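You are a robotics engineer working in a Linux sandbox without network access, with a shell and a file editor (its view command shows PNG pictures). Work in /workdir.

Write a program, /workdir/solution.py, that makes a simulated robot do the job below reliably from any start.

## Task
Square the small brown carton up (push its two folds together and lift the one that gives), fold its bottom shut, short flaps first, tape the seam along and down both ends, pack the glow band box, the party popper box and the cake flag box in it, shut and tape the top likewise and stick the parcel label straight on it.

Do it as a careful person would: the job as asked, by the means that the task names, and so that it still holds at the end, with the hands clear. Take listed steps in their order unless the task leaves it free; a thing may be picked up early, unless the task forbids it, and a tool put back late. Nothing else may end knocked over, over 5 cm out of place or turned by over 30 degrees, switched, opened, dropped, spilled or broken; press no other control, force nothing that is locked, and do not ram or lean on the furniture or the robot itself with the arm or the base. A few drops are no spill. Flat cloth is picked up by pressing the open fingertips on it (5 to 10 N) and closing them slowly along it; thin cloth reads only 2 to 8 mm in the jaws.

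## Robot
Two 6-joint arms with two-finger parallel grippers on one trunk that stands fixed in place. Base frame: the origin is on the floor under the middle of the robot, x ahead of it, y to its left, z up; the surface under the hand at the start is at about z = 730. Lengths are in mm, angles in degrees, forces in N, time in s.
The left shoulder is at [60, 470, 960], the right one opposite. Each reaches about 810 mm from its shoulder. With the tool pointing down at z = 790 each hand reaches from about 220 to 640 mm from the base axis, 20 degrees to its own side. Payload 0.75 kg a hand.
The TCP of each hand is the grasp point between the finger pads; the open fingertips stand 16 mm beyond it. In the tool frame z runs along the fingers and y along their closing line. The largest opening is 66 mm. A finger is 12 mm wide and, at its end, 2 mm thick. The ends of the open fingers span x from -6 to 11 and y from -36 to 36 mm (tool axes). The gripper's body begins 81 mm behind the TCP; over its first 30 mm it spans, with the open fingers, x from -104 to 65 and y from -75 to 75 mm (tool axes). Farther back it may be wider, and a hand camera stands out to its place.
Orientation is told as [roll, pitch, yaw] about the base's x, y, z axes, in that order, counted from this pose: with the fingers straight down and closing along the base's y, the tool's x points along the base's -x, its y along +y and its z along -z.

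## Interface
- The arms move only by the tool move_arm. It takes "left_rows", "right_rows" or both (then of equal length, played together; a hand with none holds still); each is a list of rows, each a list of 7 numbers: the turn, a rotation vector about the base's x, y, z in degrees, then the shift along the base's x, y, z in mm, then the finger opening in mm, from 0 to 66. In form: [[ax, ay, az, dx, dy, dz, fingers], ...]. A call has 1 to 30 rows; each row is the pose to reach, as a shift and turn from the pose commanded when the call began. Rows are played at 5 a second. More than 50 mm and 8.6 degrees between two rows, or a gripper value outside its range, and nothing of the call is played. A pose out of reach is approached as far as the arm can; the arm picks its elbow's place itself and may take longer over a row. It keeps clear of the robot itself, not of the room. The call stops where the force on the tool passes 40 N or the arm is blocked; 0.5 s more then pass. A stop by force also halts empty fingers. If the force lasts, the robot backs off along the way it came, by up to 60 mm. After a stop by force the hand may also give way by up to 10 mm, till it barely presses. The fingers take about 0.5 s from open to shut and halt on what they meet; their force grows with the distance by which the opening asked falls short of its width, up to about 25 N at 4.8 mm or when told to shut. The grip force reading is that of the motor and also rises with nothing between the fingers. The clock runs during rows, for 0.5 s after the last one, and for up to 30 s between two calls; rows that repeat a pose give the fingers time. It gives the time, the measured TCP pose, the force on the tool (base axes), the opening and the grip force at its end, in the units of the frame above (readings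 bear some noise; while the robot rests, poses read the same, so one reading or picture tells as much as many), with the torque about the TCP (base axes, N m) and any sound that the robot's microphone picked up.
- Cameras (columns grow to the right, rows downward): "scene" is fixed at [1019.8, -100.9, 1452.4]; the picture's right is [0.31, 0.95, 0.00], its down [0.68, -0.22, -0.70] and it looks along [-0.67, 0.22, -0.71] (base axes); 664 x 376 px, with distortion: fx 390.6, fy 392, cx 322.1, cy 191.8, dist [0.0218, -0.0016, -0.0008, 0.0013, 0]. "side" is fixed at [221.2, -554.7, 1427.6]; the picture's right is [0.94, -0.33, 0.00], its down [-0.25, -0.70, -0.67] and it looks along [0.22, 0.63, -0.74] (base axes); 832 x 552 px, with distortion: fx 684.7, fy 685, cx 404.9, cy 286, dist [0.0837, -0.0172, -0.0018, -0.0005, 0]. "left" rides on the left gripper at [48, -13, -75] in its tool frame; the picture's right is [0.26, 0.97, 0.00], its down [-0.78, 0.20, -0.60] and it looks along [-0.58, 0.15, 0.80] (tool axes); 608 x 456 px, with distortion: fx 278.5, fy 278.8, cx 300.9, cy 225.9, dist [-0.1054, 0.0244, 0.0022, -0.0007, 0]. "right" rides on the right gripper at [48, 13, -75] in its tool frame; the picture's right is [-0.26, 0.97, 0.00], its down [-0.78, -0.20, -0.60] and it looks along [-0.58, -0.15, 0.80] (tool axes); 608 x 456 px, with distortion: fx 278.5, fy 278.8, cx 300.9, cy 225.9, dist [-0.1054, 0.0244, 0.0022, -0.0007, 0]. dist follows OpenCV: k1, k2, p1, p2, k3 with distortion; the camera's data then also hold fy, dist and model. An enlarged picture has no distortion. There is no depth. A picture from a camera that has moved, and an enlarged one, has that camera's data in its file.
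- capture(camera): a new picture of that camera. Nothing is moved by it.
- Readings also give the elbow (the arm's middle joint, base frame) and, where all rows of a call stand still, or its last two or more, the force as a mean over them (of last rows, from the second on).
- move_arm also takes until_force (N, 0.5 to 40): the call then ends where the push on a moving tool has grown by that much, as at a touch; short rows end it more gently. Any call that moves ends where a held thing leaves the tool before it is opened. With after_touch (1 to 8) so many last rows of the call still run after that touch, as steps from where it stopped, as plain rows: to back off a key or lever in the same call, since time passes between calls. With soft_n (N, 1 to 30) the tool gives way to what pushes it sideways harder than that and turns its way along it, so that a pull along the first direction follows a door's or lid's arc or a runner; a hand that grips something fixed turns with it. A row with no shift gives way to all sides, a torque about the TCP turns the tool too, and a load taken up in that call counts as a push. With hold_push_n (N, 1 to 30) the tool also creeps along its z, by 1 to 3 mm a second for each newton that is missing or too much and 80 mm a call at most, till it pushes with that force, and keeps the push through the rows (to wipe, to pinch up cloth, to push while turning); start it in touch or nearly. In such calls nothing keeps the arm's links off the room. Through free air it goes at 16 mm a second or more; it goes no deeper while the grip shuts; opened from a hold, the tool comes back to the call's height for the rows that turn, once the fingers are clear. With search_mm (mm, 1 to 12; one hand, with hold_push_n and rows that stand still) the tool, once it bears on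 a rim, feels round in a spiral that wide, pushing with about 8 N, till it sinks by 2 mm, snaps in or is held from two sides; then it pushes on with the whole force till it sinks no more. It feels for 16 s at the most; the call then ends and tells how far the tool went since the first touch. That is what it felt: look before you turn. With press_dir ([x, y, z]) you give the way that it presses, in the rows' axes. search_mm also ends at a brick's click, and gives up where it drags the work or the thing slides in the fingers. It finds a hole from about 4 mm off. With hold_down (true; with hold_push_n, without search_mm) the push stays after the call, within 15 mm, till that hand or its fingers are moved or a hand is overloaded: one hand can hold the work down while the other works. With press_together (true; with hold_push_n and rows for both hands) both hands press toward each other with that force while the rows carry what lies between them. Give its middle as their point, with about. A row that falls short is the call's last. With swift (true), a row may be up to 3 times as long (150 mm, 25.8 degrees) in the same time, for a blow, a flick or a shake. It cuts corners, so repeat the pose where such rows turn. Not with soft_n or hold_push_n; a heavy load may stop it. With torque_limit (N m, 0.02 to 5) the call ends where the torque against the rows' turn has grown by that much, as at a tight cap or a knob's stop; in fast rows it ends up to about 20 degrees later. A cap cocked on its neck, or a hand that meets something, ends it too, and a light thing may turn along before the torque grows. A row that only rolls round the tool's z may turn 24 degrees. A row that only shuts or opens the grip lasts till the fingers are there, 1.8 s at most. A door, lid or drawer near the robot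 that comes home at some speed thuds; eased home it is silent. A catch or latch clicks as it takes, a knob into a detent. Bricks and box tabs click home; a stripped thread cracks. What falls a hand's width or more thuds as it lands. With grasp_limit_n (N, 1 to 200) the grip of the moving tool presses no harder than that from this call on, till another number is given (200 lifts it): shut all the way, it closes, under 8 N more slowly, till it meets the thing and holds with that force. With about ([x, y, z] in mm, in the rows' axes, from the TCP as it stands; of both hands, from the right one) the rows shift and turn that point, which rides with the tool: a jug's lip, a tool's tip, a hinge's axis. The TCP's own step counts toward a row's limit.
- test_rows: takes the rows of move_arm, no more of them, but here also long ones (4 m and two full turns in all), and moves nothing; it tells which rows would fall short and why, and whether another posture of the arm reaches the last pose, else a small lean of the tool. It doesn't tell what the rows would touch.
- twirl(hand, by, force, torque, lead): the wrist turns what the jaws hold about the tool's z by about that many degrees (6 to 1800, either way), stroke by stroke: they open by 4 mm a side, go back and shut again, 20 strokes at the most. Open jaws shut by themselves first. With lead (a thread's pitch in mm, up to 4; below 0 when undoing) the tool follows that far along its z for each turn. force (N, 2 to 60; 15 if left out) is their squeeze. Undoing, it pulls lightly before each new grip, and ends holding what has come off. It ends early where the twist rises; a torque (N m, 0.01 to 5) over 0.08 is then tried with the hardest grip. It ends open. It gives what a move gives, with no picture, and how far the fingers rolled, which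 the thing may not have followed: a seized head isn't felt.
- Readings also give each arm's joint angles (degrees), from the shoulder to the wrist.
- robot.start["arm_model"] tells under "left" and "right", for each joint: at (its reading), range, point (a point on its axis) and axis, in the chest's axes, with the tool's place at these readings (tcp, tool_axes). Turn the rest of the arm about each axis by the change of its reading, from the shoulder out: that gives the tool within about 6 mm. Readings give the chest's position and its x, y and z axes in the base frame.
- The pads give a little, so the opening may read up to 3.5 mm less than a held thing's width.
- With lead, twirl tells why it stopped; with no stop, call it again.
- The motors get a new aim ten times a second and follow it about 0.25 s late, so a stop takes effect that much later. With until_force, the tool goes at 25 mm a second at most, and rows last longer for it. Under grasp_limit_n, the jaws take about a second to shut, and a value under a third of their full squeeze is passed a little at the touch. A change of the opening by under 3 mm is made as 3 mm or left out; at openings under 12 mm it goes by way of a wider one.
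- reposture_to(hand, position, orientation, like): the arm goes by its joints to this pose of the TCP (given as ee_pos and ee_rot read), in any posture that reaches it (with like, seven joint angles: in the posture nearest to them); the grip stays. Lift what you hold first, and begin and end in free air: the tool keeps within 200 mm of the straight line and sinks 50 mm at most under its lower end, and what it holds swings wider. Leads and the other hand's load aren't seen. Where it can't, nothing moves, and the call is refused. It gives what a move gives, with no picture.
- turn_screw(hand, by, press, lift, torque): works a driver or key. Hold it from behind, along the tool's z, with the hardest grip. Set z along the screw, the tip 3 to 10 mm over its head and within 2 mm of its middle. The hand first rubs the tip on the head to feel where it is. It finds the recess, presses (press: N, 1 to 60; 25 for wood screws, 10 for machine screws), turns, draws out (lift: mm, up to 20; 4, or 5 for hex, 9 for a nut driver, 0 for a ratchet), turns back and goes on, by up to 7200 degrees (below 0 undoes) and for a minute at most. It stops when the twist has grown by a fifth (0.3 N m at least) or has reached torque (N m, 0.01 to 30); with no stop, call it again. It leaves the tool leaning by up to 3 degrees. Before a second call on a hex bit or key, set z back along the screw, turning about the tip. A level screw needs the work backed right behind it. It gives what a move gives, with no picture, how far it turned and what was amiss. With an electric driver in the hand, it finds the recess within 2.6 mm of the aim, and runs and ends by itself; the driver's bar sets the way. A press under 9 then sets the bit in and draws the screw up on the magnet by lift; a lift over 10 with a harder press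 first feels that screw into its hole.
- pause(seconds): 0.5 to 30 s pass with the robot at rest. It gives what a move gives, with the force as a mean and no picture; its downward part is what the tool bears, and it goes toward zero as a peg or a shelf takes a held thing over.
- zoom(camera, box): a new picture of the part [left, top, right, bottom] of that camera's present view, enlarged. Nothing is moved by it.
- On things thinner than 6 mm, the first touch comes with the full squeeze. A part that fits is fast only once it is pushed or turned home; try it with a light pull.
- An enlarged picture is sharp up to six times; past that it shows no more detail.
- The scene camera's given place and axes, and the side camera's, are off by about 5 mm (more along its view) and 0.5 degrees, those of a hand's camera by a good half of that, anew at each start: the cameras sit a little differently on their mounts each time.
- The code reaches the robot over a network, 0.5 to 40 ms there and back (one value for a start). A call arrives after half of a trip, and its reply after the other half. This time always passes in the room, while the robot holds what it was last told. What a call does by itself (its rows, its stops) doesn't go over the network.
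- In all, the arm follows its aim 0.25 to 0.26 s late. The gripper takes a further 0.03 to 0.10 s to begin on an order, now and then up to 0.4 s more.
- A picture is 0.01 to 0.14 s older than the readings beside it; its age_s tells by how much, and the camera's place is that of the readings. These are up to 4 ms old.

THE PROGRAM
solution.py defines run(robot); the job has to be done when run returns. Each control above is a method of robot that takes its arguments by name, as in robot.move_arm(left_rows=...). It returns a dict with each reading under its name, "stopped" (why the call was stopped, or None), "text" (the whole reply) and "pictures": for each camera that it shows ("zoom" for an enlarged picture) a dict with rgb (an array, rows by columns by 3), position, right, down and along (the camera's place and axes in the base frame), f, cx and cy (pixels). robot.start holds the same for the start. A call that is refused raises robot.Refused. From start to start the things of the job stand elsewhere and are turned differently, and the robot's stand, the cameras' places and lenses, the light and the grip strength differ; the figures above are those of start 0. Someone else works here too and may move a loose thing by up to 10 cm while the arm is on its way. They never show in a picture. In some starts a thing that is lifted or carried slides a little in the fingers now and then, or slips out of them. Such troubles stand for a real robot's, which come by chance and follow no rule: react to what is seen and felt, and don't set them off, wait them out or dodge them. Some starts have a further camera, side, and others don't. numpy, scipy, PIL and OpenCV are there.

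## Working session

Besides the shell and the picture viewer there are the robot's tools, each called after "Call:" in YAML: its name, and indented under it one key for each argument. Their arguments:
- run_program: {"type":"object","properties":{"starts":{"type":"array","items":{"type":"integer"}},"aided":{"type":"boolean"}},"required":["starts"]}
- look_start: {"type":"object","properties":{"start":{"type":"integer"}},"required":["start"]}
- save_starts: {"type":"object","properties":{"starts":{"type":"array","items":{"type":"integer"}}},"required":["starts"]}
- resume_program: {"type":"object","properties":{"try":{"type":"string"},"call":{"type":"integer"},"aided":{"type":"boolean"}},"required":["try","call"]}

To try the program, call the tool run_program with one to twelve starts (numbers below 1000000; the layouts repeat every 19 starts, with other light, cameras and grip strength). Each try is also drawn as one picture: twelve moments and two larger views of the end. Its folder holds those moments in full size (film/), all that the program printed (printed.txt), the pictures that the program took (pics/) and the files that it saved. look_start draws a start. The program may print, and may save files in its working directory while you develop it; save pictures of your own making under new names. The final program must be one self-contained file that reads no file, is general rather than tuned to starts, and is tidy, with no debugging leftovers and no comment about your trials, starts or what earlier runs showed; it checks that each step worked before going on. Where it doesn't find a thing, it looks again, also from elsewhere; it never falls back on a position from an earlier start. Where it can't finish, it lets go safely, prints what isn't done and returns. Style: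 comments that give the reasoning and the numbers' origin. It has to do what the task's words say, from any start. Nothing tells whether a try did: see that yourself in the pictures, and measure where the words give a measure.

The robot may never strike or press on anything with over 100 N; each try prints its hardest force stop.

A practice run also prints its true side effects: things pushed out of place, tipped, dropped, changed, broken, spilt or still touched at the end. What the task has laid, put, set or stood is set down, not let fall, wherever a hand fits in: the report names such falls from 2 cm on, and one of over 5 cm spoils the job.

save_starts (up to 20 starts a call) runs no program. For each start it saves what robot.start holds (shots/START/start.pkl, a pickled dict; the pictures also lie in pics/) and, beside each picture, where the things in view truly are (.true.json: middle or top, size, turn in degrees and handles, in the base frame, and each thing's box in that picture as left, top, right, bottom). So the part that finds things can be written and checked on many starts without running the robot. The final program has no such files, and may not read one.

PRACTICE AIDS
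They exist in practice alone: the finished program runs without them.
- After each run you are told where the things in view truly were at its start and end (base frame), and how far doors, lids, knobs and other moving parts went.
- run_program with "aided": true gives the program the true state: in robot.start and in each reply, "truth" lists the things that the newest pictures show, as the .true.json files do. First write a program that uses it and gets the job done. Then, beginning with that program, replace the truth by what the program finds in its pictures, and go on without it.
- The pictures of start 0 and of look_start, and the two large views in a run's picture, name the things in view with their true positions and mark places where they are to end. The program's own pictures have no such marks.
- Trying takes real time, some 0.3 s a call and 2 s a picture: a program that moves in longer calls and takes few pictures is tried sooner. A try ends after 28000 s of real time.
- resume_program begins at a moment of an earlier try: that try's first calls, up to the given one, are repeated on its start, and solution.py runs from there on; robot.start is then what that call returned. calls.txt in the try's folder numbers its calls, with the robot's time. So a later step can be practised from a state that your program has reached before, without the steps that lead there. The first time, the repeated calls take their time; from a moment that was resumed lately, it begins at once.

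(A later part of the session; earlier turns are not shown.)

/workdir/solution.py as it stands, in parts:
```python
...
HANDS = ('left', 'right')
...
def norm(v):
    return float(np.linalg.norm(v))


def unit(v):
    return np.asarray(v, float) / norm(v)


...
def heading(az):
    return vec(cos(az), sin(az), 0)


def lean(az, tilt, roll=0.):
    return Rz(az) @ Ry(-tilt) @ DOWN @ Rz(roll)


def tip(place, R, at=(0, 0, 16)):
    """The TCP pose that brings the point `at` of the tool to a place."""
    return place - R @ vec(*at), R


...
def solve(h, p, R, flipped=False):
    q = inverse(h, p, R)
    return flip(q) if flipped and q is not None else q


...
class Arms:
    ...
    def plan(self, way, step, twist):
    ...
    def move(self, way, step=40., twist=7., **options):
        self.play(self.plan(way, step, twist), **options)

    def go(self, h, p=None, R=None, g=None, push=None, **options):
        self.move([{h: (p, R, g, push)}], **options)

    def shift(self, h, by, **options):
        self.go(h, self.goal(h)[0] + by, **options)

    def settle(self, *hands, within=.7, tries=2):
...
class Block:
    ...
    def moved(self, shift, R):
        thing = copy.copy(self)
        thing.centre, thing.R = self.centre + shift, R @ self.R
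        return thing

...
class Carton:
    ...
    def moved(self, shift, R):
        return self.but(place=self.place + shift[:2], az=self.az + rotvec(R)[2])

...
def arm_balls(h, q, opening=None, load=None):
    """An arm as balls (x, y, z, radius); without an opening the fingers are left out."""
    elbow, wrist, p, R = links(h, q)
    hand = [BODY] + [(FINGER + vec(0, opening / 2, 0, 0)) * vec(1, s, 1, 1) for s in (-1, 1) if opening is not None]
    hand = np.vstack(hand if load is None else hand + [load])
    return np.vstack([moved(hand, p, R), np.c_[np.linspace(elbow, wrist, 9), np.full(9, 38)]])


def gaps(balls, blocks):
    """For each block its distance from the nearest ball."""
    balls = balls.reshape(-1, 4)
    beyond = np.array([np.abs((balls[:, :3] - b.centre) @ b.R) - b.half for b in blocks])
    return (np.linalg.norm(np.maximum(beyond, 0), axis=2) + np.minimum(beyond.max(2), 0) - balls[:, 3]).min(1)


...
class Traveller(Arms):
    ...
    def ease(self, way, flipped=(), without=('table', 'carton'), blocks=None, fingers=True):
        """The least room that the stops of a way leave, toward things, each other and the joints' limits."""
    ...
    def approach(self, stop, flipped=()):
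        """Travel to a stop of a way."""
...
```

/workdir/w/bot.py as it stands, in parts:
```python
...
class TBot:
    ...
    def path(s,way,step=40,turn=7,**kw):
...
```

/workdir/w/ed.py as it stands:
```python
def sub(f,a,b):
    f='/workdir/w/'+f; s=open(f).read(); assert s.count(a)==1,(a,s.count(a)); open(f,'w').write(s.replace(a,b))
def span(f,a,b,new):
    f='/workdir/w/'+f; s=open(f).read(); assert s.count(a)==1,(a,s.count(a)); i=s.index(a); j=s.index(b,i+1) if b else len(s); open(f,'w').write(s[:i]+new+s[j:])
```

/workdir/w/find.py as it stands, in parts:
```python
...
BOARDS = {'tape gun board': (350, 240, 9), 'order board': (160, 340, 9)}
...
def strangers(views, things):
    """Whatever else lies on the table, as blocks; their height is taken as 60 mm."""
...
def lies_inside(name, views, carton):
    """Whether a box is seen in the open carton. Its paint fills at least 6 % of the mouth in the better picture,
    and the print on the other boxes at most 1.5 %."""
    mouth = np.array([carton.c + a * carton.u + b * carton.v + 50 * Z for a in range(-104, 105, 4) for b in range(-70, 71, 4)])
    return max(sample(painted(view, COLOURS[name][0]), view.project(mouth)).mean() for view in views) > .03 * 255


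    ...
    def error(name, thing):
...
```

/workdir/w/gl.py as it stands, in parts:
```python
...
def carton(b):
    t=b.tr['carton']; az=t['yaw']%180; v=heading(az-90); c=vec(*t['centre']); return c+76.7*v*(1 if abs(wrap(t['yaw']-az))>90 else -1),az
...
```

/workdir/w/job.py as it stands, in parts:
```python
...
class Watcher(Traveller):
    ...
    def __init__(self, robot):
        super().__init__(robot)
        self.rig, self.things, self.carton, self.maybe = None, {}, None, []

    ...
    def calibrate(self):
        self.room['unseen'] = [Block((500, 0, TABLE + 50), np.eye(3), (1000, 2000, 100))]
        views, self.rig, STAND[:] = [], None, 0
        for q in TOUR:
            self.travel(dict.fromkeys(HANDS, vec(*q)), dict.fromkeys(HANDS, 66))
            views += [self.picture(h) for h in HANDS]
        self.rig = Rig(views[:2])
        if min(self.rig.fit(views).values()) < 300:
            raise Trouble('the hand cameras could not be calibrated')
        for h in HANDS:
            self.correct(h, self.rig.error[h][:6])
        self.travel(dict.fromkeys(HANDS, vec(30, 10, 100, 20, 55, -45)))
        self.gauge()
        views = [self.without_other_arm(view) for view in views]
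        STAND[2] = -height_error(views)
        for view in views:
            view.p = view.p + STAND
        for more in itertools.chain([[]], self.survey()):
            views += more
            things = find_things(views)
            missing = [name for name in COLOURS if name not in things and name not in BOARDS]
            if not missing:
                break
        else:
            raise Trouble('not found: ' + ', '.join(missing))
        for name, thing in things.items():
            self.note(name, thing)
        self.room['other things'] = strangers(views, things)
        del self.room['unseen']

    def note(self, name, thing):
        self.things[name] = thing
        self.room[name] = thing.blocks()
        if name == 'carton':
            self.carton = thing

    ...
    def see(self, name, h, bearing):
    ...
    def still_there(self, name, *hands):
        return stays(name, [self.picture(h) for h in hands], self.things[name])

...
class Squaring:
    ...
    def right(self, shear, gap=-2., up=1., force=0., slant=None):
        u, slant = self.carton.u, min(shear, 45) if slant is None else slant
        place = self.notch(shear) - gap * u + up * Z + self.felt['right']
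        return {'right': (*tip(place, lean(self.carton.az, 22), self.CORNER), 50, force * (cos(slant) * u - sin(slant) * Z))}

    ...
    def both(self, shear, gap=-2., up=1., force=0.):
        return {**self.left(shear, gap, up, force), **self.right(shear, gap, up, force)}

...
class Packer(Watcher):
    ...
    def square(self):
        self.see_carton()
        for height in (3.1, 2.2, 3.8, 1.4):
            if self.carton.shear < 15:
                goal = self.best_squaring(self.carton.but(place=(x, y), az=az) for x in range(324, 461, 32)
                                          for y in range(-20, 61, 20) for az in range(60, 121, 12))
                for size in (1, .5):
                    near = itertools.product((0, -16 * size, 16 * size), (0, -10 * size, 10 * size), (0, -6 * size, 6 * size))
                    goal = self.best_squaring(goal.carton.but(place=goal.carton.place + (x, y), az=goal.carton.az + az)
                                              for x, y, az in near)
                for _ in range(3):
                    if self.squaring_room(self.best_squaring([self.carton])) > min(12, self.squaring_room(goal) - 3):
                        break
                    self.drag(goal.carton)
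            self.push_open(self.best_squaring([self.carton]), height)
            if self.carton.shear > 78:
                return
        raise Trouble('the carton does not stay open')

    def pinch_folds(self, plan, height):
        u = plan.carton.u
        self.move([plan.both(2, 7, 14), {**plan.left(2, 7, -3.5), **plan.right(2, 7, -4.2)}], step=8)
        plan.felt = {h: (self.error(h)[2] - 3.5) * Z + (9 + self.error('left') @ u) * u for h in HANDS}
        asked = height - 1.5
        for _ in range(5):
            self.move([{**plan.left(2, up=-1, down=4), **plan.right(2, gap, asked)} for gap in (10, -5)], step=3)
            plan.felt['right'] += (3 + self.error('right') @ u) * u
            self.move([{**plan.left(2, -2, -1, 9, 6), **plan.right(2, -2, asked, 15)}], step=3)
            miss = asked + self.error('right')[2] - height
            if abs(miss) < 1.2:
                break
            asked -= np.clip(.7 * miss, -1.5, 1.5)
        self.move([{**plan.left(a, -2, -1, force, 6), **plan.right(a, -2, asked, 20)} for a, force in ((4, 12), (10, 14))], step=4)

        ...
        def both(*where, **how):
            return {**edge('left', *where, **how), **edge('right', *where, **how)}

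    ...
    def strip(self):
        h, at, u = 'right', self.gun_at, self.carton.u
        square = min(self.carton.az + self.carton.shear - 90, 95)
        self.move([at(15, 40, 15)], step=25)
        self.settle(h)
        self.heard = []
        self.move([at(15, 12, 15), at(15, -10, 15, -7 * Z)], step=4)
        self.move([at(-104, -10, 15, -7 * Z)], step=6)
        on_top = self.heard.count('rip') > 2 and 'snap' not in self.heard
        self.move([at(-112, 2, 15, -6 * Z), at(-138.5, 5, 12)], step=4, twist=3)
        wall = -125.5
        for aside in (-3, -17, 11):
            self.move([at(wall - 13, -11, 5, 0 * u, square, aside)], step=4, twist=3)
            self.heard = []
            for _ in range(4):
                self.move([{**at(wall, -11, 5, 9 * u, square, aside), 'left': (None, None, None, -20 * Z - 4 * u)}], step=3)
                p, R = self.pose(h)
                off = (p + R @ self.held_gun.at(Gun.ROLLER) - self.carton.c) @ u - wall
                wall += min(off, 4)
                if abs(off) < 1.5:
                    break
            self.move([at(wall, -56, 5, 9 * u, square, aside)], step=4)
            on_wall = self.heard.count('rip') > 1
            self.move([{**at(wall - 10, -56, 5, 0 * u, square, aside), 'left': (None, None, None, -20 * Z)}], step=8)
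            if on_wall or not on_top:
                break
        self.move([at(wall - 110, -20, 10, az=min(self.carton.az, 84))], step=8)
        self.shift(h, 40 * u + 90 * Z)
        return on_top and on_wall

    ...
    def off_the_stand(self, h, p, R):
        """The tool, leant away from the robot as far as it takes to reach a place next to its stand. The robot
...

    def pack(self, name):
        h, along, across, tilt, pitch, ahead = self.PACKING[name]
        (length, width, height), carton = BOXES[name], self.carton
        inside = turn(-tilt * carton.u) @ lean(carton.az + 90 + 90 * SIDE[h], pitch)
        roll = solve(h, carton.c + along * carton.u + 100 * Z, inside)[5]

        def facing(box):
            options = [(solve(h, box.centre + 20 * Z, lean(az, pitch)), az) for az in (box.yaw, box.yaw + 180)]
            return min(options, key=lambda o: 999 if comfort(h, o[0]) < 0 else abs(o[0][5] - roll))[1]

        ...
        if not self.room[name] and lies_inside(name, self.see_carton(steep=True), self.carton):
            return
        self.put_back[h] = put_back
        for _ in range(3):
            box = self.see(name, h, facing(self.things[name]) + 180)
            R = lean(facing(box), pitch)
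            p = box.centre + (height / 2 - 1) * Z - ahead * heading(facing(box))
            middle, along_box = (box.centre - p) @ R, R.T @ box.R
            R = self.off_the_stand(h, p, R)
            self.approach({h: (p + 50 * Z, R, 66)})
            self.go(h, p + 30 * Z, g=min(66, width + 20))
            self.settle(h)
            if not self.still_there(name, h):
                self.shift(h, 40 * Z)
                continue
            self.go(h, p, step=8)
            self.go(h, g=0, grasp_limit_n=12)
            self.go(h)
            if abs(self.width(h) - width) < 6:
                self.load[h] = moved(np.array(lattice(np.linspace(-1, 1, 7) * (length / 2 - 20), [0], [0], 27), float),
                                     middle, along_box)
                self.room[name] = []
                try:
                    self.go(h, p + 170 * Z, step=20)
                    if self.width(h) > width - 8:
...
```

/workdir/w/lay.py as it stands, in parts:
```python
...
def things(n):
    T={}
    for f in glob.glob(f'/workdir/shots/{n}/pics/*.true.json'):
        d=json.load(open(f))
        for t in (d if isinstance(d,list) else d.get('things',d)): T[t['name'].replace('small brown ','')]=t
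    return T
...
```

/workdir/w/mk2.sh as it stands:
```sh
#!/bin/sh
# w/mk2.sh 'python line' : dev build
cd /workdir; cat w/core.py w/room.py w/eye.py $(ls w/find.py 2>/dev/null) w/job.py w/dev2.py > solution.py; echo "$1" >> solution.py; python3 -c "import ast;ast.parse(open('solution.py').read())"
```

```bash
cd /workdir; cat w/vz.py | head -60; cat w/dry2.py | head -70; cat w/lay.py | head -30
```

```text
"""offline vision tools"""
import pickle,glob,time,sys,os
for f in('core','room','eye','find','job'):
    if os.path.exists(f'/workdir/w/{f}.py'): exec(compile(open(f'/workdir/w/{f}.py').read(),f+'.py','exec'))
_s=open('/workdir/w/dev2.py').read(); exec(_s[_s.index('def F('):_s.index('class Spy')]); exec(_s[_s.index('def live('):_s.index('REAL=')])
np.set_printoptions(precision=2,suppress=True,linewidth=170)
class Run:
    def __init__(s,d):
        s.d=d if os.path.exists(d) else glob.glob(f'/workdir/runs/{d}')[0]; D=pickle.load(open(s.d+'/state.pkl','rb')); s.D=D; s.name=os.path.basename(s.d)
        s.fits=live(D['fits']); s.shots={x['index']:x for x in live(D['shots'])}
        s.pics=[p for p in sorted(glob.glob(s.d+'/pics/*.png'),key=lambda p:int(os.path.basename(p).split('_')[0])) ][-len(s.shots):]
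    def view(s,i):
        v=object.__new__(View); v.__dict__.update(s.shots[i]); v.free=cv2.imdecode(v.free,0); v.rgb=cv2.imread(s.pics[i-1])[...,::-1].copy()
        assert v.name in s.pics[i-1]
        if v.state["step"]==0 and i<=26 and 1 in s.D["states"]:
            E=s.D['states'][1][2]['offset']; o=OTHER[v.name]; q=v.readings[o]+E[o]
            v.hide(arm_balls(o,q,66)); v.hide(np.c_[np.linspace(shoulder(o),links(o,q)[0],9),np.full(9,45)])
        return v
    def views(s,f): return [s.view(i) for i in f['views']]
def runs(pat): return [Run(d) for d in sorted(glob.glob(f'/workdir/runs/{pat}')) if os.path.exists(d+'/state.pkl') and 'fits' in pickle.load(open(d+'/state.pkl','rb'))]
def show(ims,cols,w=None,out='m1'):
    if w: ims=[cv2.resize(i,(w,int(i.shape[0]*w/i.shape[1])),interpolation=cv2.INTER_AREA if w<i.shape[1] else cv2.INTER_CUBIC) for i in ims]
    ims=[i if i.ndim==3 else np.dstack([i]*3) for i in ims]; H=max(i.shape[0] for i in ims); W=max(i.shape[1] for i in ims)
    ims=[np.pad(np.clip(i,0,255).astype(np.uint8),((0,H-i.shape[0]),(0,W-i.shape[1]),(0,0))) for i in ims]; ims+=[ims[0]*0]*(-len(ims)%cols)
    cv2.imwrite(f'/workdir/w/{out}.png',np.vstack([np.hstack(ims[k:k+cols]) for k in range(0,len(ims),cols)])[...,::-1])
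def draw(v,thing,col=(0,255,0),im=None,k=2):
    im=cv2.resize(v.rgb,None,fx=k,fy=k,interpolation=cv2.INTER_CUBIC) if im is None else im
    if thing is not None:
        for p in v.project(in_sight(v,*outline(thing))[:,0]): cv2.circle(im,np.int32(np.round((p+.5)*k-.5)),1,col,-1)
    return im
def crop(im,v,c,r,k=2):
    x,y=np.int32(v.project(c)*k); x=np.clip(x,0,im.shape[1]); y=np.clip(y,0,im.shape[0]); return np.pad(im,((r,r),(r,r),(0,0)))[y:y+2*r,x:x+2*r]
Carton.taped=False
"""kinematic dry run: python3 w/dry2.py [-v] starts..."""
import sys,pickle,os,numpy as np,time
os.chdir('/tmp'); src=open('/workdir/solution.py').read(); sys.path.insert(0,'/workdir/w'); import lay
from scipy.spatial.transform import Rotation as Ro
def dry(n,verbose):
    G={}; exec(compile(src,'solution.py','exec'),G); G['DRY']=True; G['DRY_OTHERS']=[G['Block']((335 if n in(5,6,9,16,7,10) else 410,640,760),np.eye(3),(220,220,60)),G['Block']((670,0,760),np.eye(3),(100,400,60))]; G['RESUME']=None; G['UNTIL']=99; out=[]; HANDS=G['HANDS']
    G['log']=lambda *a:(print(*a) if verbose else out.append(' '.join(map(str,a))) if a[0] in('FAILED','!') else None)
    G['Rig'].fit=lambda s,v:dict(left=999,right=999); G['Arms'].gauge=lambda s:None; G['View'].hide=lambda s,b:None
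    class R:
        class Refused(Exception): pass
        def __init__(s):
            s.start=pickle.load(open(f'/workdir/shots/{n}/start.pkl','rb')); s.start['truth']=[dict(t) for t in lay.things(n).values()]
            s.q={h:np.delete(np.array(s.start[h+'_joint angles'],float),2) for h in HANDS}; s.rows=0; s.w=dict(left=66,right=66)
        def rep(s):
            r=dict(s.start,stopped=None,text='heard: rip, rip',truth=[])
            for h,q in s.q.items():
                p,T=G['forward'](h,q); r.update({h+'_ee_pos':p,h+'_ee_rot':Ro.from_matrix(T@G['DOWN']).as_euler('xyz',degrees=True),h+'_joint angles':np.insert(q,2,0),h+'_width':s.w[h]})
            return r
        def move_arm(s,**k): s.rows+=len(k.get('left_rows') or k['right_rows'])+2.5; return s.rep()
        def reposture_to(s,hand,like,**k): s.q[hand]=np.delete(like,2); return s.rep()
        def capture(s,camera):
            pic=dict(s.start['pictures'][camera]); q0=np.delete(np.array(s.start[camera+'_joint angles'],float),2); p0,R0=G['forward'](camera,q0); p,R=G['forward'](camera,s.q[camera])
            pic['position']=p+R@R0.T@(pic['position']-p0)
            for a in('right','down','along'): pic[a]=R@R0.T@pic[a]
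            return dict(pictures={camera:pic},truth=[])
    r=R(); A=G['Arms']; play=A.play; seen={}
    def p2(self,rows,**k):
        f=sys._getframe(1)
        while f.f_code.co_name in('play','move','go','shift','travel','approach','arrive','watch','settle'): f=f.f_back
        tag=f'{self.step}:{f.f_code.co_name}:{f.f_lineno}'; worst={}
        for x in rows:
            Bs={h:G['arm_balls'](h,x[h][0] if h in x else self.aim[h],x[h][1] if h in x else self.grip[h],self.load[h]) for h in HANDS}
            D={'hands':G['apart'](Bs['left'],Bs['right'])}
            for h in x:
                q=x[h][0]; D[h[0]+' q4']=abs(q[4])-4; D[h[0]+' joints']=G['margin'](q)*2; D[h[0]+' reach']=590-G['norm'](G['links'](h,q)[1]-G['shoulder'](h))
                for name,bl in self.room.items():
                    own=name in('table','carton') or self.step>0 and f.f_code.co_name in('pack','take_gun','put_gun','take_label','drag') and (name in self.steps()[self.step][0] or 'gun' in name and 'gun' in f.f_code.co_name or name=='label feeder' and f.f_code.co_name=='take_label' or 'board' in name and f.f_code.co_name=='pack')
                    if bl and not own: D[h[0]+' '+name]=G['gaps'](Bs[h],bl).min()
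            for a,d in D.items(): worst[a]=min(worst.get(a,1e9),d)
        bad={a:round(d) for a,d in worst.items() if d<8}
        if bad: G['log']('!',tag,bad)
        for h in rows[0]:
            r.q[h]=rows[-1][h][0]-self.offset[h]; g=rows[-1][h][1]; st=self.steps()[self.step][0]
            r.w[h]=max(g,22 if 'tap' in st and h=='right' else next((v[1] for a,v in G['BOXES'].items() if a in st),0))
        return play(self,rows,**k)
    A.play=p2; t=time.time(); lp=G['Packer'].label_plan
    def lp2(self,l): x=lp(self,l); G['log']('!','label',x[0],x[1],G['tell'](x[2])[:18],self.laying(x[2],x[0],x[1])[::2]); return x
    G['Packer'].label_plan=lp2; po=G['Packer'].push_open
    def po2(self,plan,h): G['log']('!','square',G['tell'](plan.carton)[:22],plan.slide,round(self.squaring_room(plan))); return po(self,plan,h)
    G['Packer'].push_open=po2
    G['run'](r); return f'{n}: calls {G["S"].n} pics {G["S"].shots} robot {r.rows/5:.0f}s cpu {time.time()-t:.0f}s\n   '+'\n   '.join(out)
if __name__=='__main__':
    v='-v' in sys.argv; ns=[int(a) for a in sys.argv[1:] if a!='-v'] or range(19)
    from multiprocessing import Pool
    for s in Pool(2).starmap(dry,[(n,v) for n in ns]): print(s)
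import json,glob,numpy as np,cv2
def things(n):
    T={}
    for f in glob.glob(f'/workdir/shots/{n}/pics/*.true.json'):
        d=json.load(open(f))
        for t in (d if isinstance(d,list) else d.get('things',d)): T[t['name'].replace('small brown ','')]=t
    return T
def rect(t,size=None,off=(0,0)):
    a=np.radians(t['yaw']); R=np.array([[np.cos(a),-np.sin(a)],[np.sin(a),np.cos(a)]]); s=np.array(size or t['size'][:2])/2
    return np.array([t['centre'][:2]+R@(s*k+off) for k in([1,1],[1,-1],[-1,-1],[-1,1])])
if __name__=='__main__':
    im=np.full((650,1300,3),255,np.uint8); P=lambda p:np.int32(np.c_[650-p[:,1],750-p[:,0]])
    for x in range(100,800,100): cv2.line(im,(0,750-x),(1300,750-x),(220,220,220)); cv2.putText(im,str(x),(0,750-x),0,.4,(0,0,0))
    for y in range(-600,700,100): cv2.line(im,(650-y,0),(650-y,650),(220,220,220)); cv2.putText(im,str(y),(650-y,12),0,.4,(0,0,0))
    col={'carton':(60,120,180),'glow band box':(0,160,0),'party popper box':(200,0,0),'cake flag box':(200,100,255),'label feeder':(0,0,0),'order board':(160,160,160),'tape gun board':(160,160,160),'red tape gun':(0,0,255)}
    names=set()
    for n in range(19):
        T=things(n); names|=set(T)
        for k,c in col.items():
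            if k in T: cv2.polylines(im,[P(rect(T[k],(370,245),(75,0)) if k=='carton' else rect(T[k]))],True,c)
    cv2.imwrite('/workdir/w/m1.png',im); print([n for n in names if 'carton' not in n])
```

```bash
cd /workdir; cp w/job.py w/bak/job_091.py; cat > /tmp/e.py <<'EOF'
import sys; sys.path.insert(0,'/workdir/w')
from ed import sub, span
sub('find.py','''Its paint fills at least 6 % of the mouth in the better picture,
    and the print on the other boxes at most 1.5 %."""''','''Its paint fills 3 % of the mouth or more in the better picture,
    and the print on the other boxes under 1 %."""''')
sub('find.py','> .03 * 255','> .016 * 255')
sub('job.py','''        u = plan.carton.u
        self.move([plan.both(2, 7, 14), {**plan.left(2, 7, -3.5), **plan.right(2, 7, -4.2)}], step=8)
        plan.felt = {h: (self.error(h)[2] - 3.5) * Z + (9 + self.error('left') @ u) * u for h in HANDS}
''','''        u, deep = plan.carton.u, dict.fromkeys(HANDS, .5)
        self.move([plan.both(2, 7, 14)], step=8)
        for _ in range(4):
            self.move([{**plan.left(2, 7, -deep['left']), **plan.right(2, 7, -deep['right'] - .7)}], step=8)
            table = {h: self.error(h)[2] - deep[h] for h in HANDS}
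            if min(self.error(h)[2] for h in HANDS) > 2.6:
                break
            deep = {h: max(deep[h], 3.3 - table[h]) for h in HANDS}
        plan.felt = {h: table[h] * Z + (9 + self.error('left') @ u) * u for h in HANDS}
''')
sub('job.py','''        self.room['other things'] = strangers(views, things)
''','''        self.homes, self.room['other things'] = things, strangers(views, things)
''')
sub('job.py','''        self.rig, self.things, self.carton, self.maybe = None, {}, None, []''','''        self.rig, self.things, self.homes, self.carton, self.maybe = None, {}, {}, None, []''')
sub('job.py','''    def pack(self, name):
''','''    def room_at(self, name, h, way):
        """The room that a way to a box leaves, also toward the stand as the robot itself reads it."""
        joints = [solve(h, *stop[h][:2]) for stop in way]
        if any(q is None for q in joints):
            return -99.
        read = np.vstack([arm_balls(h, q - self.offset[h], stop[h][2]) for q, stop in zip(joints, way)])
        return min(self.ease(way, without=('table', name, *BOARDS)), gaps(read, self.room['stand'])[0] - 14)

    def slide_home(self, name, h):
        """Slide a box out of a tight spot, back to where it stood, with two fingertips on its lid."""
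        box = self.things[name]
        by = (self.homes[name].centre - box.centre) * (X + Y)
        ahead = (unit(by) @ box.R)[:2]

        def at(hold, k, up=0., force=0.):
            place = box.at((*hold[:2], box.half[2])) + k * by + up * Z
            return {h: (*tip(place, lean(box.yaw + hold[2], hold[3]), (2, 0, 16)), 20, -force * Z)}

        def merit(hold):
            """The farther behind the box's leading edge a fingertip bears, the less it tends to tip."""
            tips = np.array([hold[:2] + side * 11 * heading(hold[2] + 90)[:2] for side in (1, -1)])
            if (np.abs(tips) > box.half[:2] - 5).any():
                return -999.
            lever = ((box.half[:2] - np.sign(ahead) * tips) / (np.abs(ahead) + 1e-6)).min(1).max()
            room = self.room_at(name, h, [at(hold, 1)] + [at(hold, 0, up) for up in (0, 15, 30, 40)])
            return min(room, 7) + min(lever, 45) / 5 - abs(hold[0]) / 40 - abs(hold[3]) / 12

        places = [np.linspace(-1, 1, 7) * (half - 8) for half in box.half[:2]]
        hold = max(itertools.product(*places, range(0, 360, 90), (0, 10, -10)), key=merit)
        self.approach(at(hold, 0, 60))
        self.move([at(hold, 0, 12)], step=12)
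        self.settle(h)
        for force in (3, 6):
            self.move([at(hold, 0, min(0, self.error(h)[2]), force)], step=4)
        self.move([at(hold, 1, 0, 6)], step=5)
        self.move([at(hold, 1, 4), at(hold, 1, 60)], step=12)
        self.note(name, box.moved(by, np.eye(3)))

    def pack(self, name):
''')
sub('job.py','''        for _ in range(3):
            box = self.see(name, h, facing(self.things[name]) + 180)
''','''        for _ in range(4):
            box = self.see(name, h, facing(self.things[name]) + 180)
''')
sub('job.py','''            R = self.off_the_stand(h, p, R)
            self.approach({h: (p + 50 * Z, R, 66)})
            self.go(h, p + 30 * Z, g=min(66, width + 20))
            self.settle(h)
            if not self.still_there(name, h):
                self.shift(h, 40 * Z)
                continue
            self.go(h, p, step=8)
''','''            opening = min(66, width + 20)
            if norm(box.centre - self.homes[name].centre) > 12 and \\
                    self.room_at(name, h, [{h: (p + up * Z, R, opening)} for up in (0, 15, 30, 45)]) < 3:
                self.slide_home(name, h)
                continue
            R = self.off_the_stand(h, p, R)
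            self.approach({h: (p + 50 * Z, R, 66)})
            self.go(h, p + 30 * Z, g=opening)
            self.settle(h)
            if not self.still_there(name, h) or not self.sink(h, p):
                self.go(h, p + 70 * Z)
                continue
''')
sub('job.py','''    def room_at(self, name''','''    def sink(self, h, p):
        """Lower the tool to a place in short stages; False if a finger lands on something."""
        for left in (12, 6, 0):
            self.go(h, p + left * Z, step=8)
            if self.error(h)[2] > 4.5 + self.again:
                return False
        return True

    def room_at(self, name''')
EOF
python3 /tmp/e.py; grep -h "pack:" runs/091_*/trace.txt runs/089_*/trace.txt | awk '{print $2}' | sort | uniq -c | sort -k2 | head -20; grep -n "self.go(h, p, step=8)" runs/091_start20/solution.py 2>/dev/null; ls runs/091_start20
```

```text
     28 pack:1940
      1 pack:1943
     27 pack:1945
     27 pack:1946
     27 pack:1947
     27 pack:1953
     24 pack:1956
      2 pack:1959
      1 pack:1960
     21 pack:1961
     18 pack:1962
     18 pack:1963
     17 pack:1969
     26 pack:1972
     26 pack:1973
     26 pack:1974
     28 pack:1976
      2 pack:1977
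     16 pack:1988
     16 pack:1989
1961:            self.go(h, p, step=8)
calls.txt
film
film.png
keys.pkl
log.txt
pics
printed.txt
solution.py
state.pkl
trace.txt
```

```bash
cd /workdir; for d in runs/091_* runs/089_*; do n=$(grep -n "self.go(h, p, step=8)" $d/solution.py | cut -d: -f1); grep -h "pack:$n " $d/trace.txt | awk '{printf "%s%s ", $3, $5}'; echo; done; grep -h "pinch_folds" runs/091_start2[0-6]/trace.txt | head -8 | cut -c1-170
```

```text
re=[-1.3,-1.4,1.2] le=[0.2,0.2,-0] le=[1.4,0.2,-0.3] 
re=[-1.2,0,-0.3] le=[2.5,-1.6,2.2] le=[0.1,-0.1,1.2] 
re=[1.1,1.3,2.4] le=[-1.7,0.3,2.3] le=[-0,0.5,1.7] 
re=[0.3,0.4,0.8] re=[0.8,2.1,0.1] le=[-1.2,0.5,-0.1] le=[1.1,0.2,0.4] 
re=[1.5,-0.8,0.5] le=[24.4,-3.6,36.1] le=[0,0,0] le=[0,0,0] 
re=[1.6,1,0.9] le=[-0.1,-0.1,-0.5] le=[-0.1,1.4,1] 
re=[-0.5,-1.9,-0.5] le=[0.7,-0.7,0.4] le=[2.7,-3,7] le=[3.6,-0.4,5.3] 
re=[0.3,-0.5,-0.2] le=[-0.3,0.4,0.4] le=[-1.3,1.3,18.7] 
re=[0.5,-1,-0.4] le=[0.2,-1.1,1.5] le=[-0.3,-0.1,-0.1] 
re=[0.8,0.9,1.1] le=[-1.8,-0.7,0.3] le=[0.6,0.4,-0.2] 
re=[1.2,0.5,1] le=[0.7,-1.3,1.6] 

re=[-0.5,1.1,0.5] le=[-0.1,-0.4,0.7] le=[0.9,-0.6,0.9] 
re=[0.7,-1.1,1] le=[0.6,-0.5,0.5] le=[-1.9,0.3,-1] 
re=[0.5,0.6,0.6] le=[1.5,0.4,7.8] le=[0.7,1.8,0.4] 
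re=[-0.9,-2.2,2.8] le=[-0.6,-0.5,2.6] le=[0.7,-0.6,0.5] 
#53 pinch_folds:1554 l p=[427,230,748] e=[1.3,0.4,4.3] F=[-11,8,16] w=51.0 r p=[421,-173,749] e=[-0.8,1.5,4.8] F=[-8,-9,13] w=50.8 
#54 pinch_folds:1558 l p=[426,231,749] e=[0.8,0.6,1.5] F=[6,-2,-3] w=50.0 r p=[422,-155,751] e=[-0.7,-2,-0.5] F=[-10,-7,3] w=50.0 
#55 pinch_folds:1560 l p=[427,232,749] e=[1.5,1.6,1.3] F=[2,9,-1] w=50.0 r p=[423,-154,752] e=[0.5,1.7,1.2] F=[-3,-14,-3] w=50.0 
#56 pinch_folds:1565 l p=[428,232,749] e=[2,1.2,1.6] F=[2,13,-3] w=50.0 r p=[421,-152,767] e=[-1.1,1.3,-5.1] F=[-2,-16,-4] w=50.0 
#63 pinch_folds:1554 l p=[473,220,749] e=[3,0.8,5] F=[-9,5,13] w=51.0 r p=[354,-167,748] e=[0.9,1.6,4] F=[-10,-14,20] w=50.5 
#64 pinch_folds:1558 l p=[472,220,749] e=[1.8,-0.4,1.5] F=[10,-5,-3] w=49.7 r p=[360,-147,750] e=[1,-0.5,-0.7] F=[-7,-8,4] w=50.0 
#65 pinch_folds:1560 l p=[473,221,749] e=[2,0.6,0.9] F=[11,7,14] w=50.0 r p=[363,-145,751] e=[3.8,1.9,1.2] F=[-6,-15,-3] w=50.0 
#66 pinch_folds:1565 l p=[471,221,749] e=[0.6,0.3,1.1] F=[1,12,5] w=50.2 r p=[364,-144,768] e=[3.8,1,-3.5] F=[-4,-14,-7] w=50.0 
```

```bash
cd /workdir; ls -d runs/089_* | tr '\n' ' '; d=$(ls -d runs/089_* | head -1); sed -n '/== 12/,/== 13/p' $d/log.txt | cut -c1-150; grep "pack:" $d/trace.txt | tail -22 | head -14 | cut -c1-110; sed -n '/== 11/,/== 12/p' runs/089_start32/log.txt | cut -c1-150
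```

```text
runs/089_start22 runs/089_start23 runs/089_start24 runs/089_start26 runs/089_start27 runs/089_start28 runs/089_start30 runs/089_start31 runs/089_start32 runs/089_start33 == 12 packing the cake flag box at call 388, 2013s
#391 cake flag box v105 [305.7,367.6,755] yaw 82.1 r0.75 | true [310,365,755] yaw -99.0 
#409 carton v110 [366,-4.5] az 80.8 sh 90 [-2,-8,0,-10] r0.40 | true [367.1,-6.2] az 80.0 sh 92 [-1,-9,0,-8] 2s
   inside True
== 13 folding the short top flaps at call 409, 2056s
#363 pack:1947 l p=[385,327,778] e=[-0.9,-0.5,-2] F=[2,-1,5] w=51.0 
#365 pack:1953 l p=[386,328,956] e=[0.1,1,5.9] F=[1,0,-5] w=12.0 
#366 pack:1960 l p=[387,327,959] e=[0.9,-0.6,8.7] F=[-1,-0,-4] w=65.5 
#367 pack:1961 l p=[387,327,1016] e=[1.2,-0.4,5.6] F=[1,-0,-6] w=65.5 
#372 pack:1940 l p=[384,288,818] e=[3.7,-2.8,7.9] F=[1,0,3] w=65.5 
#374 pack:1945 l p=[383,288,787] e=[2.7,-3,7] F=[2,-1,4] w=65.5 
#375 pack:1946 l p=[382,288,785] e=[2,-2.5,4.9] F=[-1,1,6] w=51.0 
#376 pack:1947 l p=[382,289,785] e=[2.1,-2.4,4.8] F=[-2,1,6] w=51.0 
#377 pack:1953 l p=[383,290,955] e=[2.2,-1.4,5.4] F=[1,-0,-6] w=51.0 
#381 pack:1972 l p=[351,9,845] e=[0.7,-2,5.6] F=[0,-0,2] w=51.0 
#382 pack:1973 l p=[355,22,789] e=[2.5,-1.3,5.4] F=[1,-3,2] w=51.0 
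#383 pack:1974 l p=[355,22,789] e=[2.5,-1.2,4.8] F=[-2,2,3] w=60.0 
#384 pack:1976 l p=[352,10,973] e=[1.4,-1.3,3.8] F=[-11,15,-4] w=60.0 
#393 pack:1940 l p=[315,396,808] e=[5.1,-1.1,7.6] F=[1,-0,3] w=66.0 
== 11 packing the party popper box at call 473, 2324s
#476 party popper box v118 [415.3,338.8,760] yaw 97.5 r0.83 | true [416,338,760] yaw -82.0 
#477   moved party popper box [416.0, 338.0, 760.0] [392.0, 319.0, 760.0] -82.0
#481 stays party popper box False true off 31 r0.08
#485 party popper box v120 [392.1,319.2,760] yaw 97.9 r0.78 | true [392,319,760] yaw -82.0 
#505 carton v125 [362.6,-2.4] az 80.8 sh 90 [0,-10,0,-10] r0.41 | true [364.2,-1.9] az 81.0 sh 92 [-0,-10,1,-9] 2s
   inside True
== 12 packing the cake flag box at call 505, 2372s
```

```bash
cd /workdir; cat > /tmp/e.py <<'EOF'
import sys; sys.path.insert(0,'/workdir/w')
from ed import sub, span
sub('job.py','''        for left in (12, 6, 0):
            self.go(h, p + left * Z, step=8)
            if self.error(h)[2] > 4.5 + self.again:
''','''        most = max(self.error(h)[2], 0) + 4.5 + 2 * self.again
        for left in (12, 6, 0):
            self.go(h, p + left * Z, step=8)
            if self.error(h)[2] > most:
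''')
EOF
python3 /tmp/e.py; cat > /tmp/x.py <<'EOF'
UNTIL=13; RESUME=['091_start28']
_init=Packer.pack
def pack(self,name):
    if not self.homes: self.homes=dict(self.things)
    return _init(self,name)
Packer.pack=pack
EOF
w/mk2.sh "$(cat /tmp/x.py)"
```

```text
(no output)
```

Call:
resume_program:
  try: "091_start28"
  call: 379
  aided: true

```text
start 28: the program ran to its end; ended at 991 s after 160 calls; force stops 0; side effects: none; picture: runs/092_start28/film.png
truly, at the start (base frame, mm): small brown carton middle [394.0, 90.0, 732.0], turned -87.0 degrees; glow band box middle [338.0, -221.0, 757.0], turned 3.0 degrees; small brown carton inside top [349.0, 88.0, 808.0], turned -87.0 degrees; party popper box middle [470.0, 355.0, 760.0], turned 80.0 degrees; cake flag box middle [554.0, 340.0, 755.0], turned 80.0 degrees; parcel label middle [357.0, 375.0, 814.0], turned 80.0 degrees; small brown carton back wall middle [400.0, -59.0, 741.0], turned to 178.0 degrees (shut 90.0, open 0.0); small brown carton back bottom flap middle [312.0, -63.0, 741.0], turned to 0.0 degrees (shut 90.0, open 0.0); small brown carton front bottom flap middle [305.0, 86.0, 732.0], turned to 0.0 degrees (shut 90.0, open 0.0); small brown carton back top flap middle [489.0, -55.0, 741.0], turned to 0.0 degrees (shut 90.0, open 0.0); small brown carton left bottom flap middle [307.0, 122.0, 738.0], turned to 0.0 degrees (shut 90.0, open 0.0); small brown carton left wall middle [392.0, 126.0, 738.0], turned to 2.0 degrees (shut 90.0, open 0.0); label feeder middle [331.0, 379.0, 776.0], turned 80.0 degrees; small brown carton front top flap middle [482.0, 94.0, 732.0], turned to 0.0 degrees (shut 90.0, open 0.0); small brown carton left top flap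 middle [477.0, 129.0, 738.0], turned to 0.0 degrees (shut 90.0, open 0.0); order board middle [430.0, 362.0, 734.0], turned 80.0 degrees
truly, at the end (base frame, mm): small brown carton middle [279.0, 10.0, 782.0], turned 82.0 degrees; glow band box middle [401.0, -4.0, 755.0], turned 81.0 degrees; small brown carton inside top [355.0, -1.0, 738.0], turned 82.0 degrees; party popper box middle [338.0, 58.0, 758.0], turned 84.0 degrees; cake flag box middle [328.0, -52.0, 753.0], turned 83.0 degrees; parcel label middle [356.0, 375.0, 814.0], turned 80.0 degrees; small brown carton right top flap middle [371.0, 114.0, 867.0], turned to -1.2 degrees (shut 90.0, open 0.0); small brown carton left top flap middle [340.0, -110.0, 867.0], turned to -1.3 degrees (shut 90.0, open 0.0); small brown carton front top flap middle [275.0, 10.0, 871.0], turned to -7.1 degrees (shut 90.0, open 0.0); small brown carton back top flap middle [437.0, -6.0, 871.0], turned to -7.3 degrees (shut 90.0, open 0.0); small brown carton right wall middle [371.0, 113.0, 782.0], turned to 87.5 degrees (shut 90.0, open 0.0); small brown carton left wall middle [340.0, -109.0, 782.0], turned to 87.5 degrees (shut 90.0, open 0.0); small brown carton back wall middle [432.0, -5.0, 782.0], turned to 92.5 degrees (shut 90.0, open 0.0); small brown carton right bottom flap middle [368.0, 75.0, 736.0], turned to 89.9 degrees (shut 90.0, open 0.0); red tape gun middle [406.0, -336.0, 768.0], turned 4.0 degrees; small brown carton left bottom flap middle [344.0, -71.0, 736.0], turned to 89.9 degrees (shut 90.0, open 0.0)
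truly, parts that move: small brown carton back wall turns from 90 (shut) to 0 (open) degrees: 178 at the start, 46.4 to 178 on the way, 92.5 at the end; small brown carton back bottom flap turns from 90 (shut) to 0 (open) degrees: 0 at the start, -0.2 to 90.3 on the way, 90.1 at the end; small brown carton front bottom flap turns from 90 (shut) to 0 (open) degrees: 0 at the start, -0.2 to 90.3 on the way, 90.2 at the end; small brown carton back top flap turns from 90 (shut) to 0 (open) degrees: 0 at the start, -21.5 to 9.7 on the way, -7.3 at the end; small brown carton left bottom flap turns from 90 (shut) to 0 (open) degrees: 0 at the start, 0 to 122.7 on the way, 89.9 at the end; small brown carton left wall turns from 90 (shut) to 0 (open) degrees: 2 at the start, 2 to 133.6 on the way, 87.5 at the end; small brown carton front top flap turns from 90 (shut) to 0 (open) degrees: 0 at the start, -21 to 1.8 on the way, -7.1 at the end; small brown carton left top flap turns from 90 (shut) to 0 (open) degrees: 0 at the start, -1.4 to 0 on the way, -1.3 at the end
```

```bash
cd /workdir; cut -c1-170 runs/092_start28/log.txt; grep -E "slide_home|sink" runs/092_start28/trace.txt | cut -c1-120
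```

```text
resumed /workdir/runs/091_start28/keys.pkl 11 0.0
== 11 packing the party popper box at call 379, 0s 106 MB
#382 party popper box v1 [472.9,347.2,760] yaw 79.6 r0.76 | true [470,355,760] yaw 80.0 
#383   moved party popper box [470.0, 355.0, 760.0] [440.0, 361.0, 760.0] 80.0
#387 stays party popper box False true off 36 r0.11
#391 party popper box v3 [443,353.6,760] yaw 79.1 r0.75 | true [440,361,760] yaw 80.0 
#402 party popper box v4 [448.5,352,760] yaw 80.7 r0.74 | true [445,360,760] yaw 81.0 
#413 party popper box v5 [454.1,350.1,760] yaw 83.6 r0.70 | true [451,358,760] yaw 84.0 
TROUBLE #421 Trouble with packing the party popper box: the party popper box can not be picked up ['<lambda>:1470', 'pack:2364', 'pack:2036']
#427 carton v7 [363,-3] az 83.8 sh 90 [0,-7,0,-8] r0.47 | true [363.6,-0.8] az 84.0 sh 92 [-1,-7,-1,-7] 
#430 party popper box v8 [455.3,350,760] yaw 83.6 r0.74 | true [452,358,760] yaw 84.0 
#441 party popper box v9 [456.3,349.6,760] yaw 83.7 r0.70 | true [453,358,760] yaw 84.0 
#452 party popper box v10 [457.6,350,760] yaw 83.6 r0.75 | true [454,357,760] yaw 84.0 
#463 party popper box v11 [460,349.4,760] yaw 83.7 r0.75 | true [457,357,760] yaw 84.0 
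TROUBLE #471 Trouble with packing the party popper box: the party popper box can not be picked up ['<lambda>:1470', 'pack:2364', 'pack:2036']
#477 carton v13 [363.3,-3.1] az 83.8 sh 90 [0,-7,0,-8] r0.48 | true [363.6,-0.8] az 84.0 sh 92 [-1,-7,-1,-7] 
#480 party popper box v14 [461,349.3,760] yaw 83.5 r0.75 | true [458,357,760] yaw 84.0 
#492 party popper box v16 [460.7,349.7,760] yaw 83.7 r0.75 | true [458,357,760] yaw 84.0 
#514 carton v21 [361.7,-1.9] az 82.7 sh 90 [0,-5,0,-7] r0.40 | true [362.5,1.9] az 83.0 sh 92 [-1,-7,-1,-7] 2s
   inside True
== 12 packing the cake flag box at call 514, 163s 251 MB
#517 cake flag box v22 [557.6,331.9,755] yaw 80.1 r0.70 | true [554,340,755] yaw 80.0 
#539 carton v27 [355.6,-1.7] az 82.1 sh 90 [0,-5,0,-7] r0.39 | true [355.4,2.6] az 82.0 sh 92 [-1,-7,-1,-7] 2s
   inside True
== done at call 539, 196s
#393 slide_home:1975 l p=[452,353,811] e=[3,-1.2,2.4] F=[1,-1,4] w=19.8 
#396 slide_home:1978 l p=[447,354,795] e=[-2.2,-0.5,-1.4] F=[1,0,4] w=19.8 
#397 slide_home:1978 l p=[447,354,794] e=[-1.8,-0.7,-1.1] F=[1,0,14] w=19.8 
#398 slide_home:1979 l p=[472,349,795] e=[-6.5,0.1,-2] F=[-11,3,5] w=20.0 
#399 slide_home:1980 l p=[476,349,854] e=[-3,0.4,-2.6] F=[1,-1,-6] w=19.8 
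#404 slide_home:1975 l p=[452,352,811] e=[2.8,-1.8,2.2] F=[1,0,4] w=20.0 
#407 slide_home:1978 l p=[447,354,795] e=[-1.8,-0.3,-1.5] F=[-2,2,4] w=20.0 
#408 slide_home:1978 l p=[447,354,795] e=[-1.7,-0.3,-0.8] F=[-1,0,9] w=19.8 
#409 slide_home:1979 l p=[466,351,795] e=[-6.2,0.8,-1.8] F=[-10,3,5] w=20.3 
#410 slide_home:1980 l p=[469,351,855] e=[-3.3,1,-2.2] F=[1,1,-6] w=20.0 
#415 slide_home:1975 l p=[451,351,811] e=[3.1,-2.1,1.6] F=[2,0,4] w=20.0 
#418 slide_home:1978 l p=[447,352,796] e=[-1.8,-1.1,-0.6] F=[1,-0,4] w=20.0 
#419 slide_home:1978 l p=[446,351,795] e=[-2.6,-1.3,-1.6] F=[0,-0,4] w=20.0 
#420 slide_home:1979 l p=[460,351,795] e=[-6.6,0.1,-1.8] F=[-10,2,5] w=19.8 
#421 slide_home:1980 l p=[463,351,855] e=[-4,0.7,-1.6] F=[1,-1,-7] w=20.0 
#432 slide_home:1975 l p=[452,352,811] e=[2.4,-0.8,2.4] F=[2,-1,4] w=19.5 
#435 slide_home:1978 l p=[448,351,796] e=[-1.2,-1.6,-1] F=[1,0,4] w=19.5 
#436 slide_home:1978 l p=[448,351,795] e=[-1.6,-1.5,-1.3] F=[2,0,7] w=19.5 
#437 slide_home:1979 l p=[460,349,795] e=[-6.3,-1.7,-1.7] F=[-10,2,4] w=19.5 
#438 slide_home:1980 l p=[463,350,855] e=[-3.4,-1.2,-2.4] F=[-0,0,-6] w=19.5 
#443 slide_home:1975 l p=[442,349,811] e=[1.5,-2.8,2.1] F=[2,-1,4] w=20.5 
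#446 slide_home:1978 l p=[439,351,797] e=[-1.1,-0.3,0.2] F=[1,1,4] w=20.5 
#447 slide_home:1978 l p=[438,351,795] e=[-2,-0.5,-1.7] F=[3,1,4] w=20.5 
#448 slide_home:1979 l p=[451,350,795] e=[-5,0.4,-2] F=[-10,2,3] w=20.5 
#449 slide_home:1980 l p=[455,350,855] e=[-1.5,0.5,-2] F=[1,-0,-7] w=20.5 
#454 slide_home:1975 l p=[444,350,812] e=[2.1,-2.1,3.3] F=[1,-1,4] w=19.8 
#457 slide_home:1978 l p=[441,352,796] e=[-1,-0.1,-0.7] F=[1,-0,4] w=19.8 
#458 slide_home:1978 l p=[440,352,795] e=[-2,0.3,-1.6] F=[2,-0,6] w=19.8 
#459 slide_home:1979 l p=[452,350,795] e=[-4.9,0.6,-2.4] F=[-11,2,6] w=19.8 
#460 slide_home:1980 l p=[455,351,855] e=[-1.5,0.8,-2] F=[0,0,-6] w=19.8 
#465 slide_home:1975 l p=[445,349,811] e=[0.7,-2,2.2] F=[1,1,4] w=20.0 
#468 slide_home:1978 l p=[441,351,796] e=[-3.2,-0.1,-0.4] F=[2,0,4] w=20.0 
#469 slide_home:1978 l p=[440,351,794] e=[-4.3,0.3,-2.2] F=[5,-2,6] w=20.0 
#470 slide_home:1979 l p=[449,351,795] e=[-7.2,0.8,-2.4] F=[-10,2,7] w=20.0 
#471 slide_home:1980 l p=[452,351,855] e=[-4.8,1.4,-2.4] F=[0,-0,-7] w=20.0 
#486 sink:1940 l p=[460,319,797] e=[2.4,-2.1,4.7] F=[3,-0,6] w=65.5 
#487 sink:1940 l p=[462,319,794] e=[3.7,-2.4,8.1] F=[2,-1,11] w=65.0 
#488 sink:1940 l p=[463,319,791] e=[5.4,-2.9,10.6] F=[2,0,14] w=64.7 
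#498 sink:1940 l p=[459,321,793] e=[1.4,-0.6,1] F=[2,-0,3] w=65.8 
#499 sink:1940 l p=[459,322,786] e=[1.3,-0.1,0.5] F=[2,-1,4] w=65.8 
#500 sink:1940 l p=[459,322,781] e=[1.3,-0.1,0.6] F=[1,0,4] w=65.8 
#523 sink:1940 l p=[563,361,784] e=[0.8,-0.1,2.2] F=[1,-0,4] w=66.0 
#524 sink:1940 l p=[563,361,779] e=[0.5,-0,2.6] F=[2,0,4] w=66.0 
#525 sink:1940 l p=[563,362,772] e=[0,0.2,2] F=[-1,-0,4] w=66.0 
```

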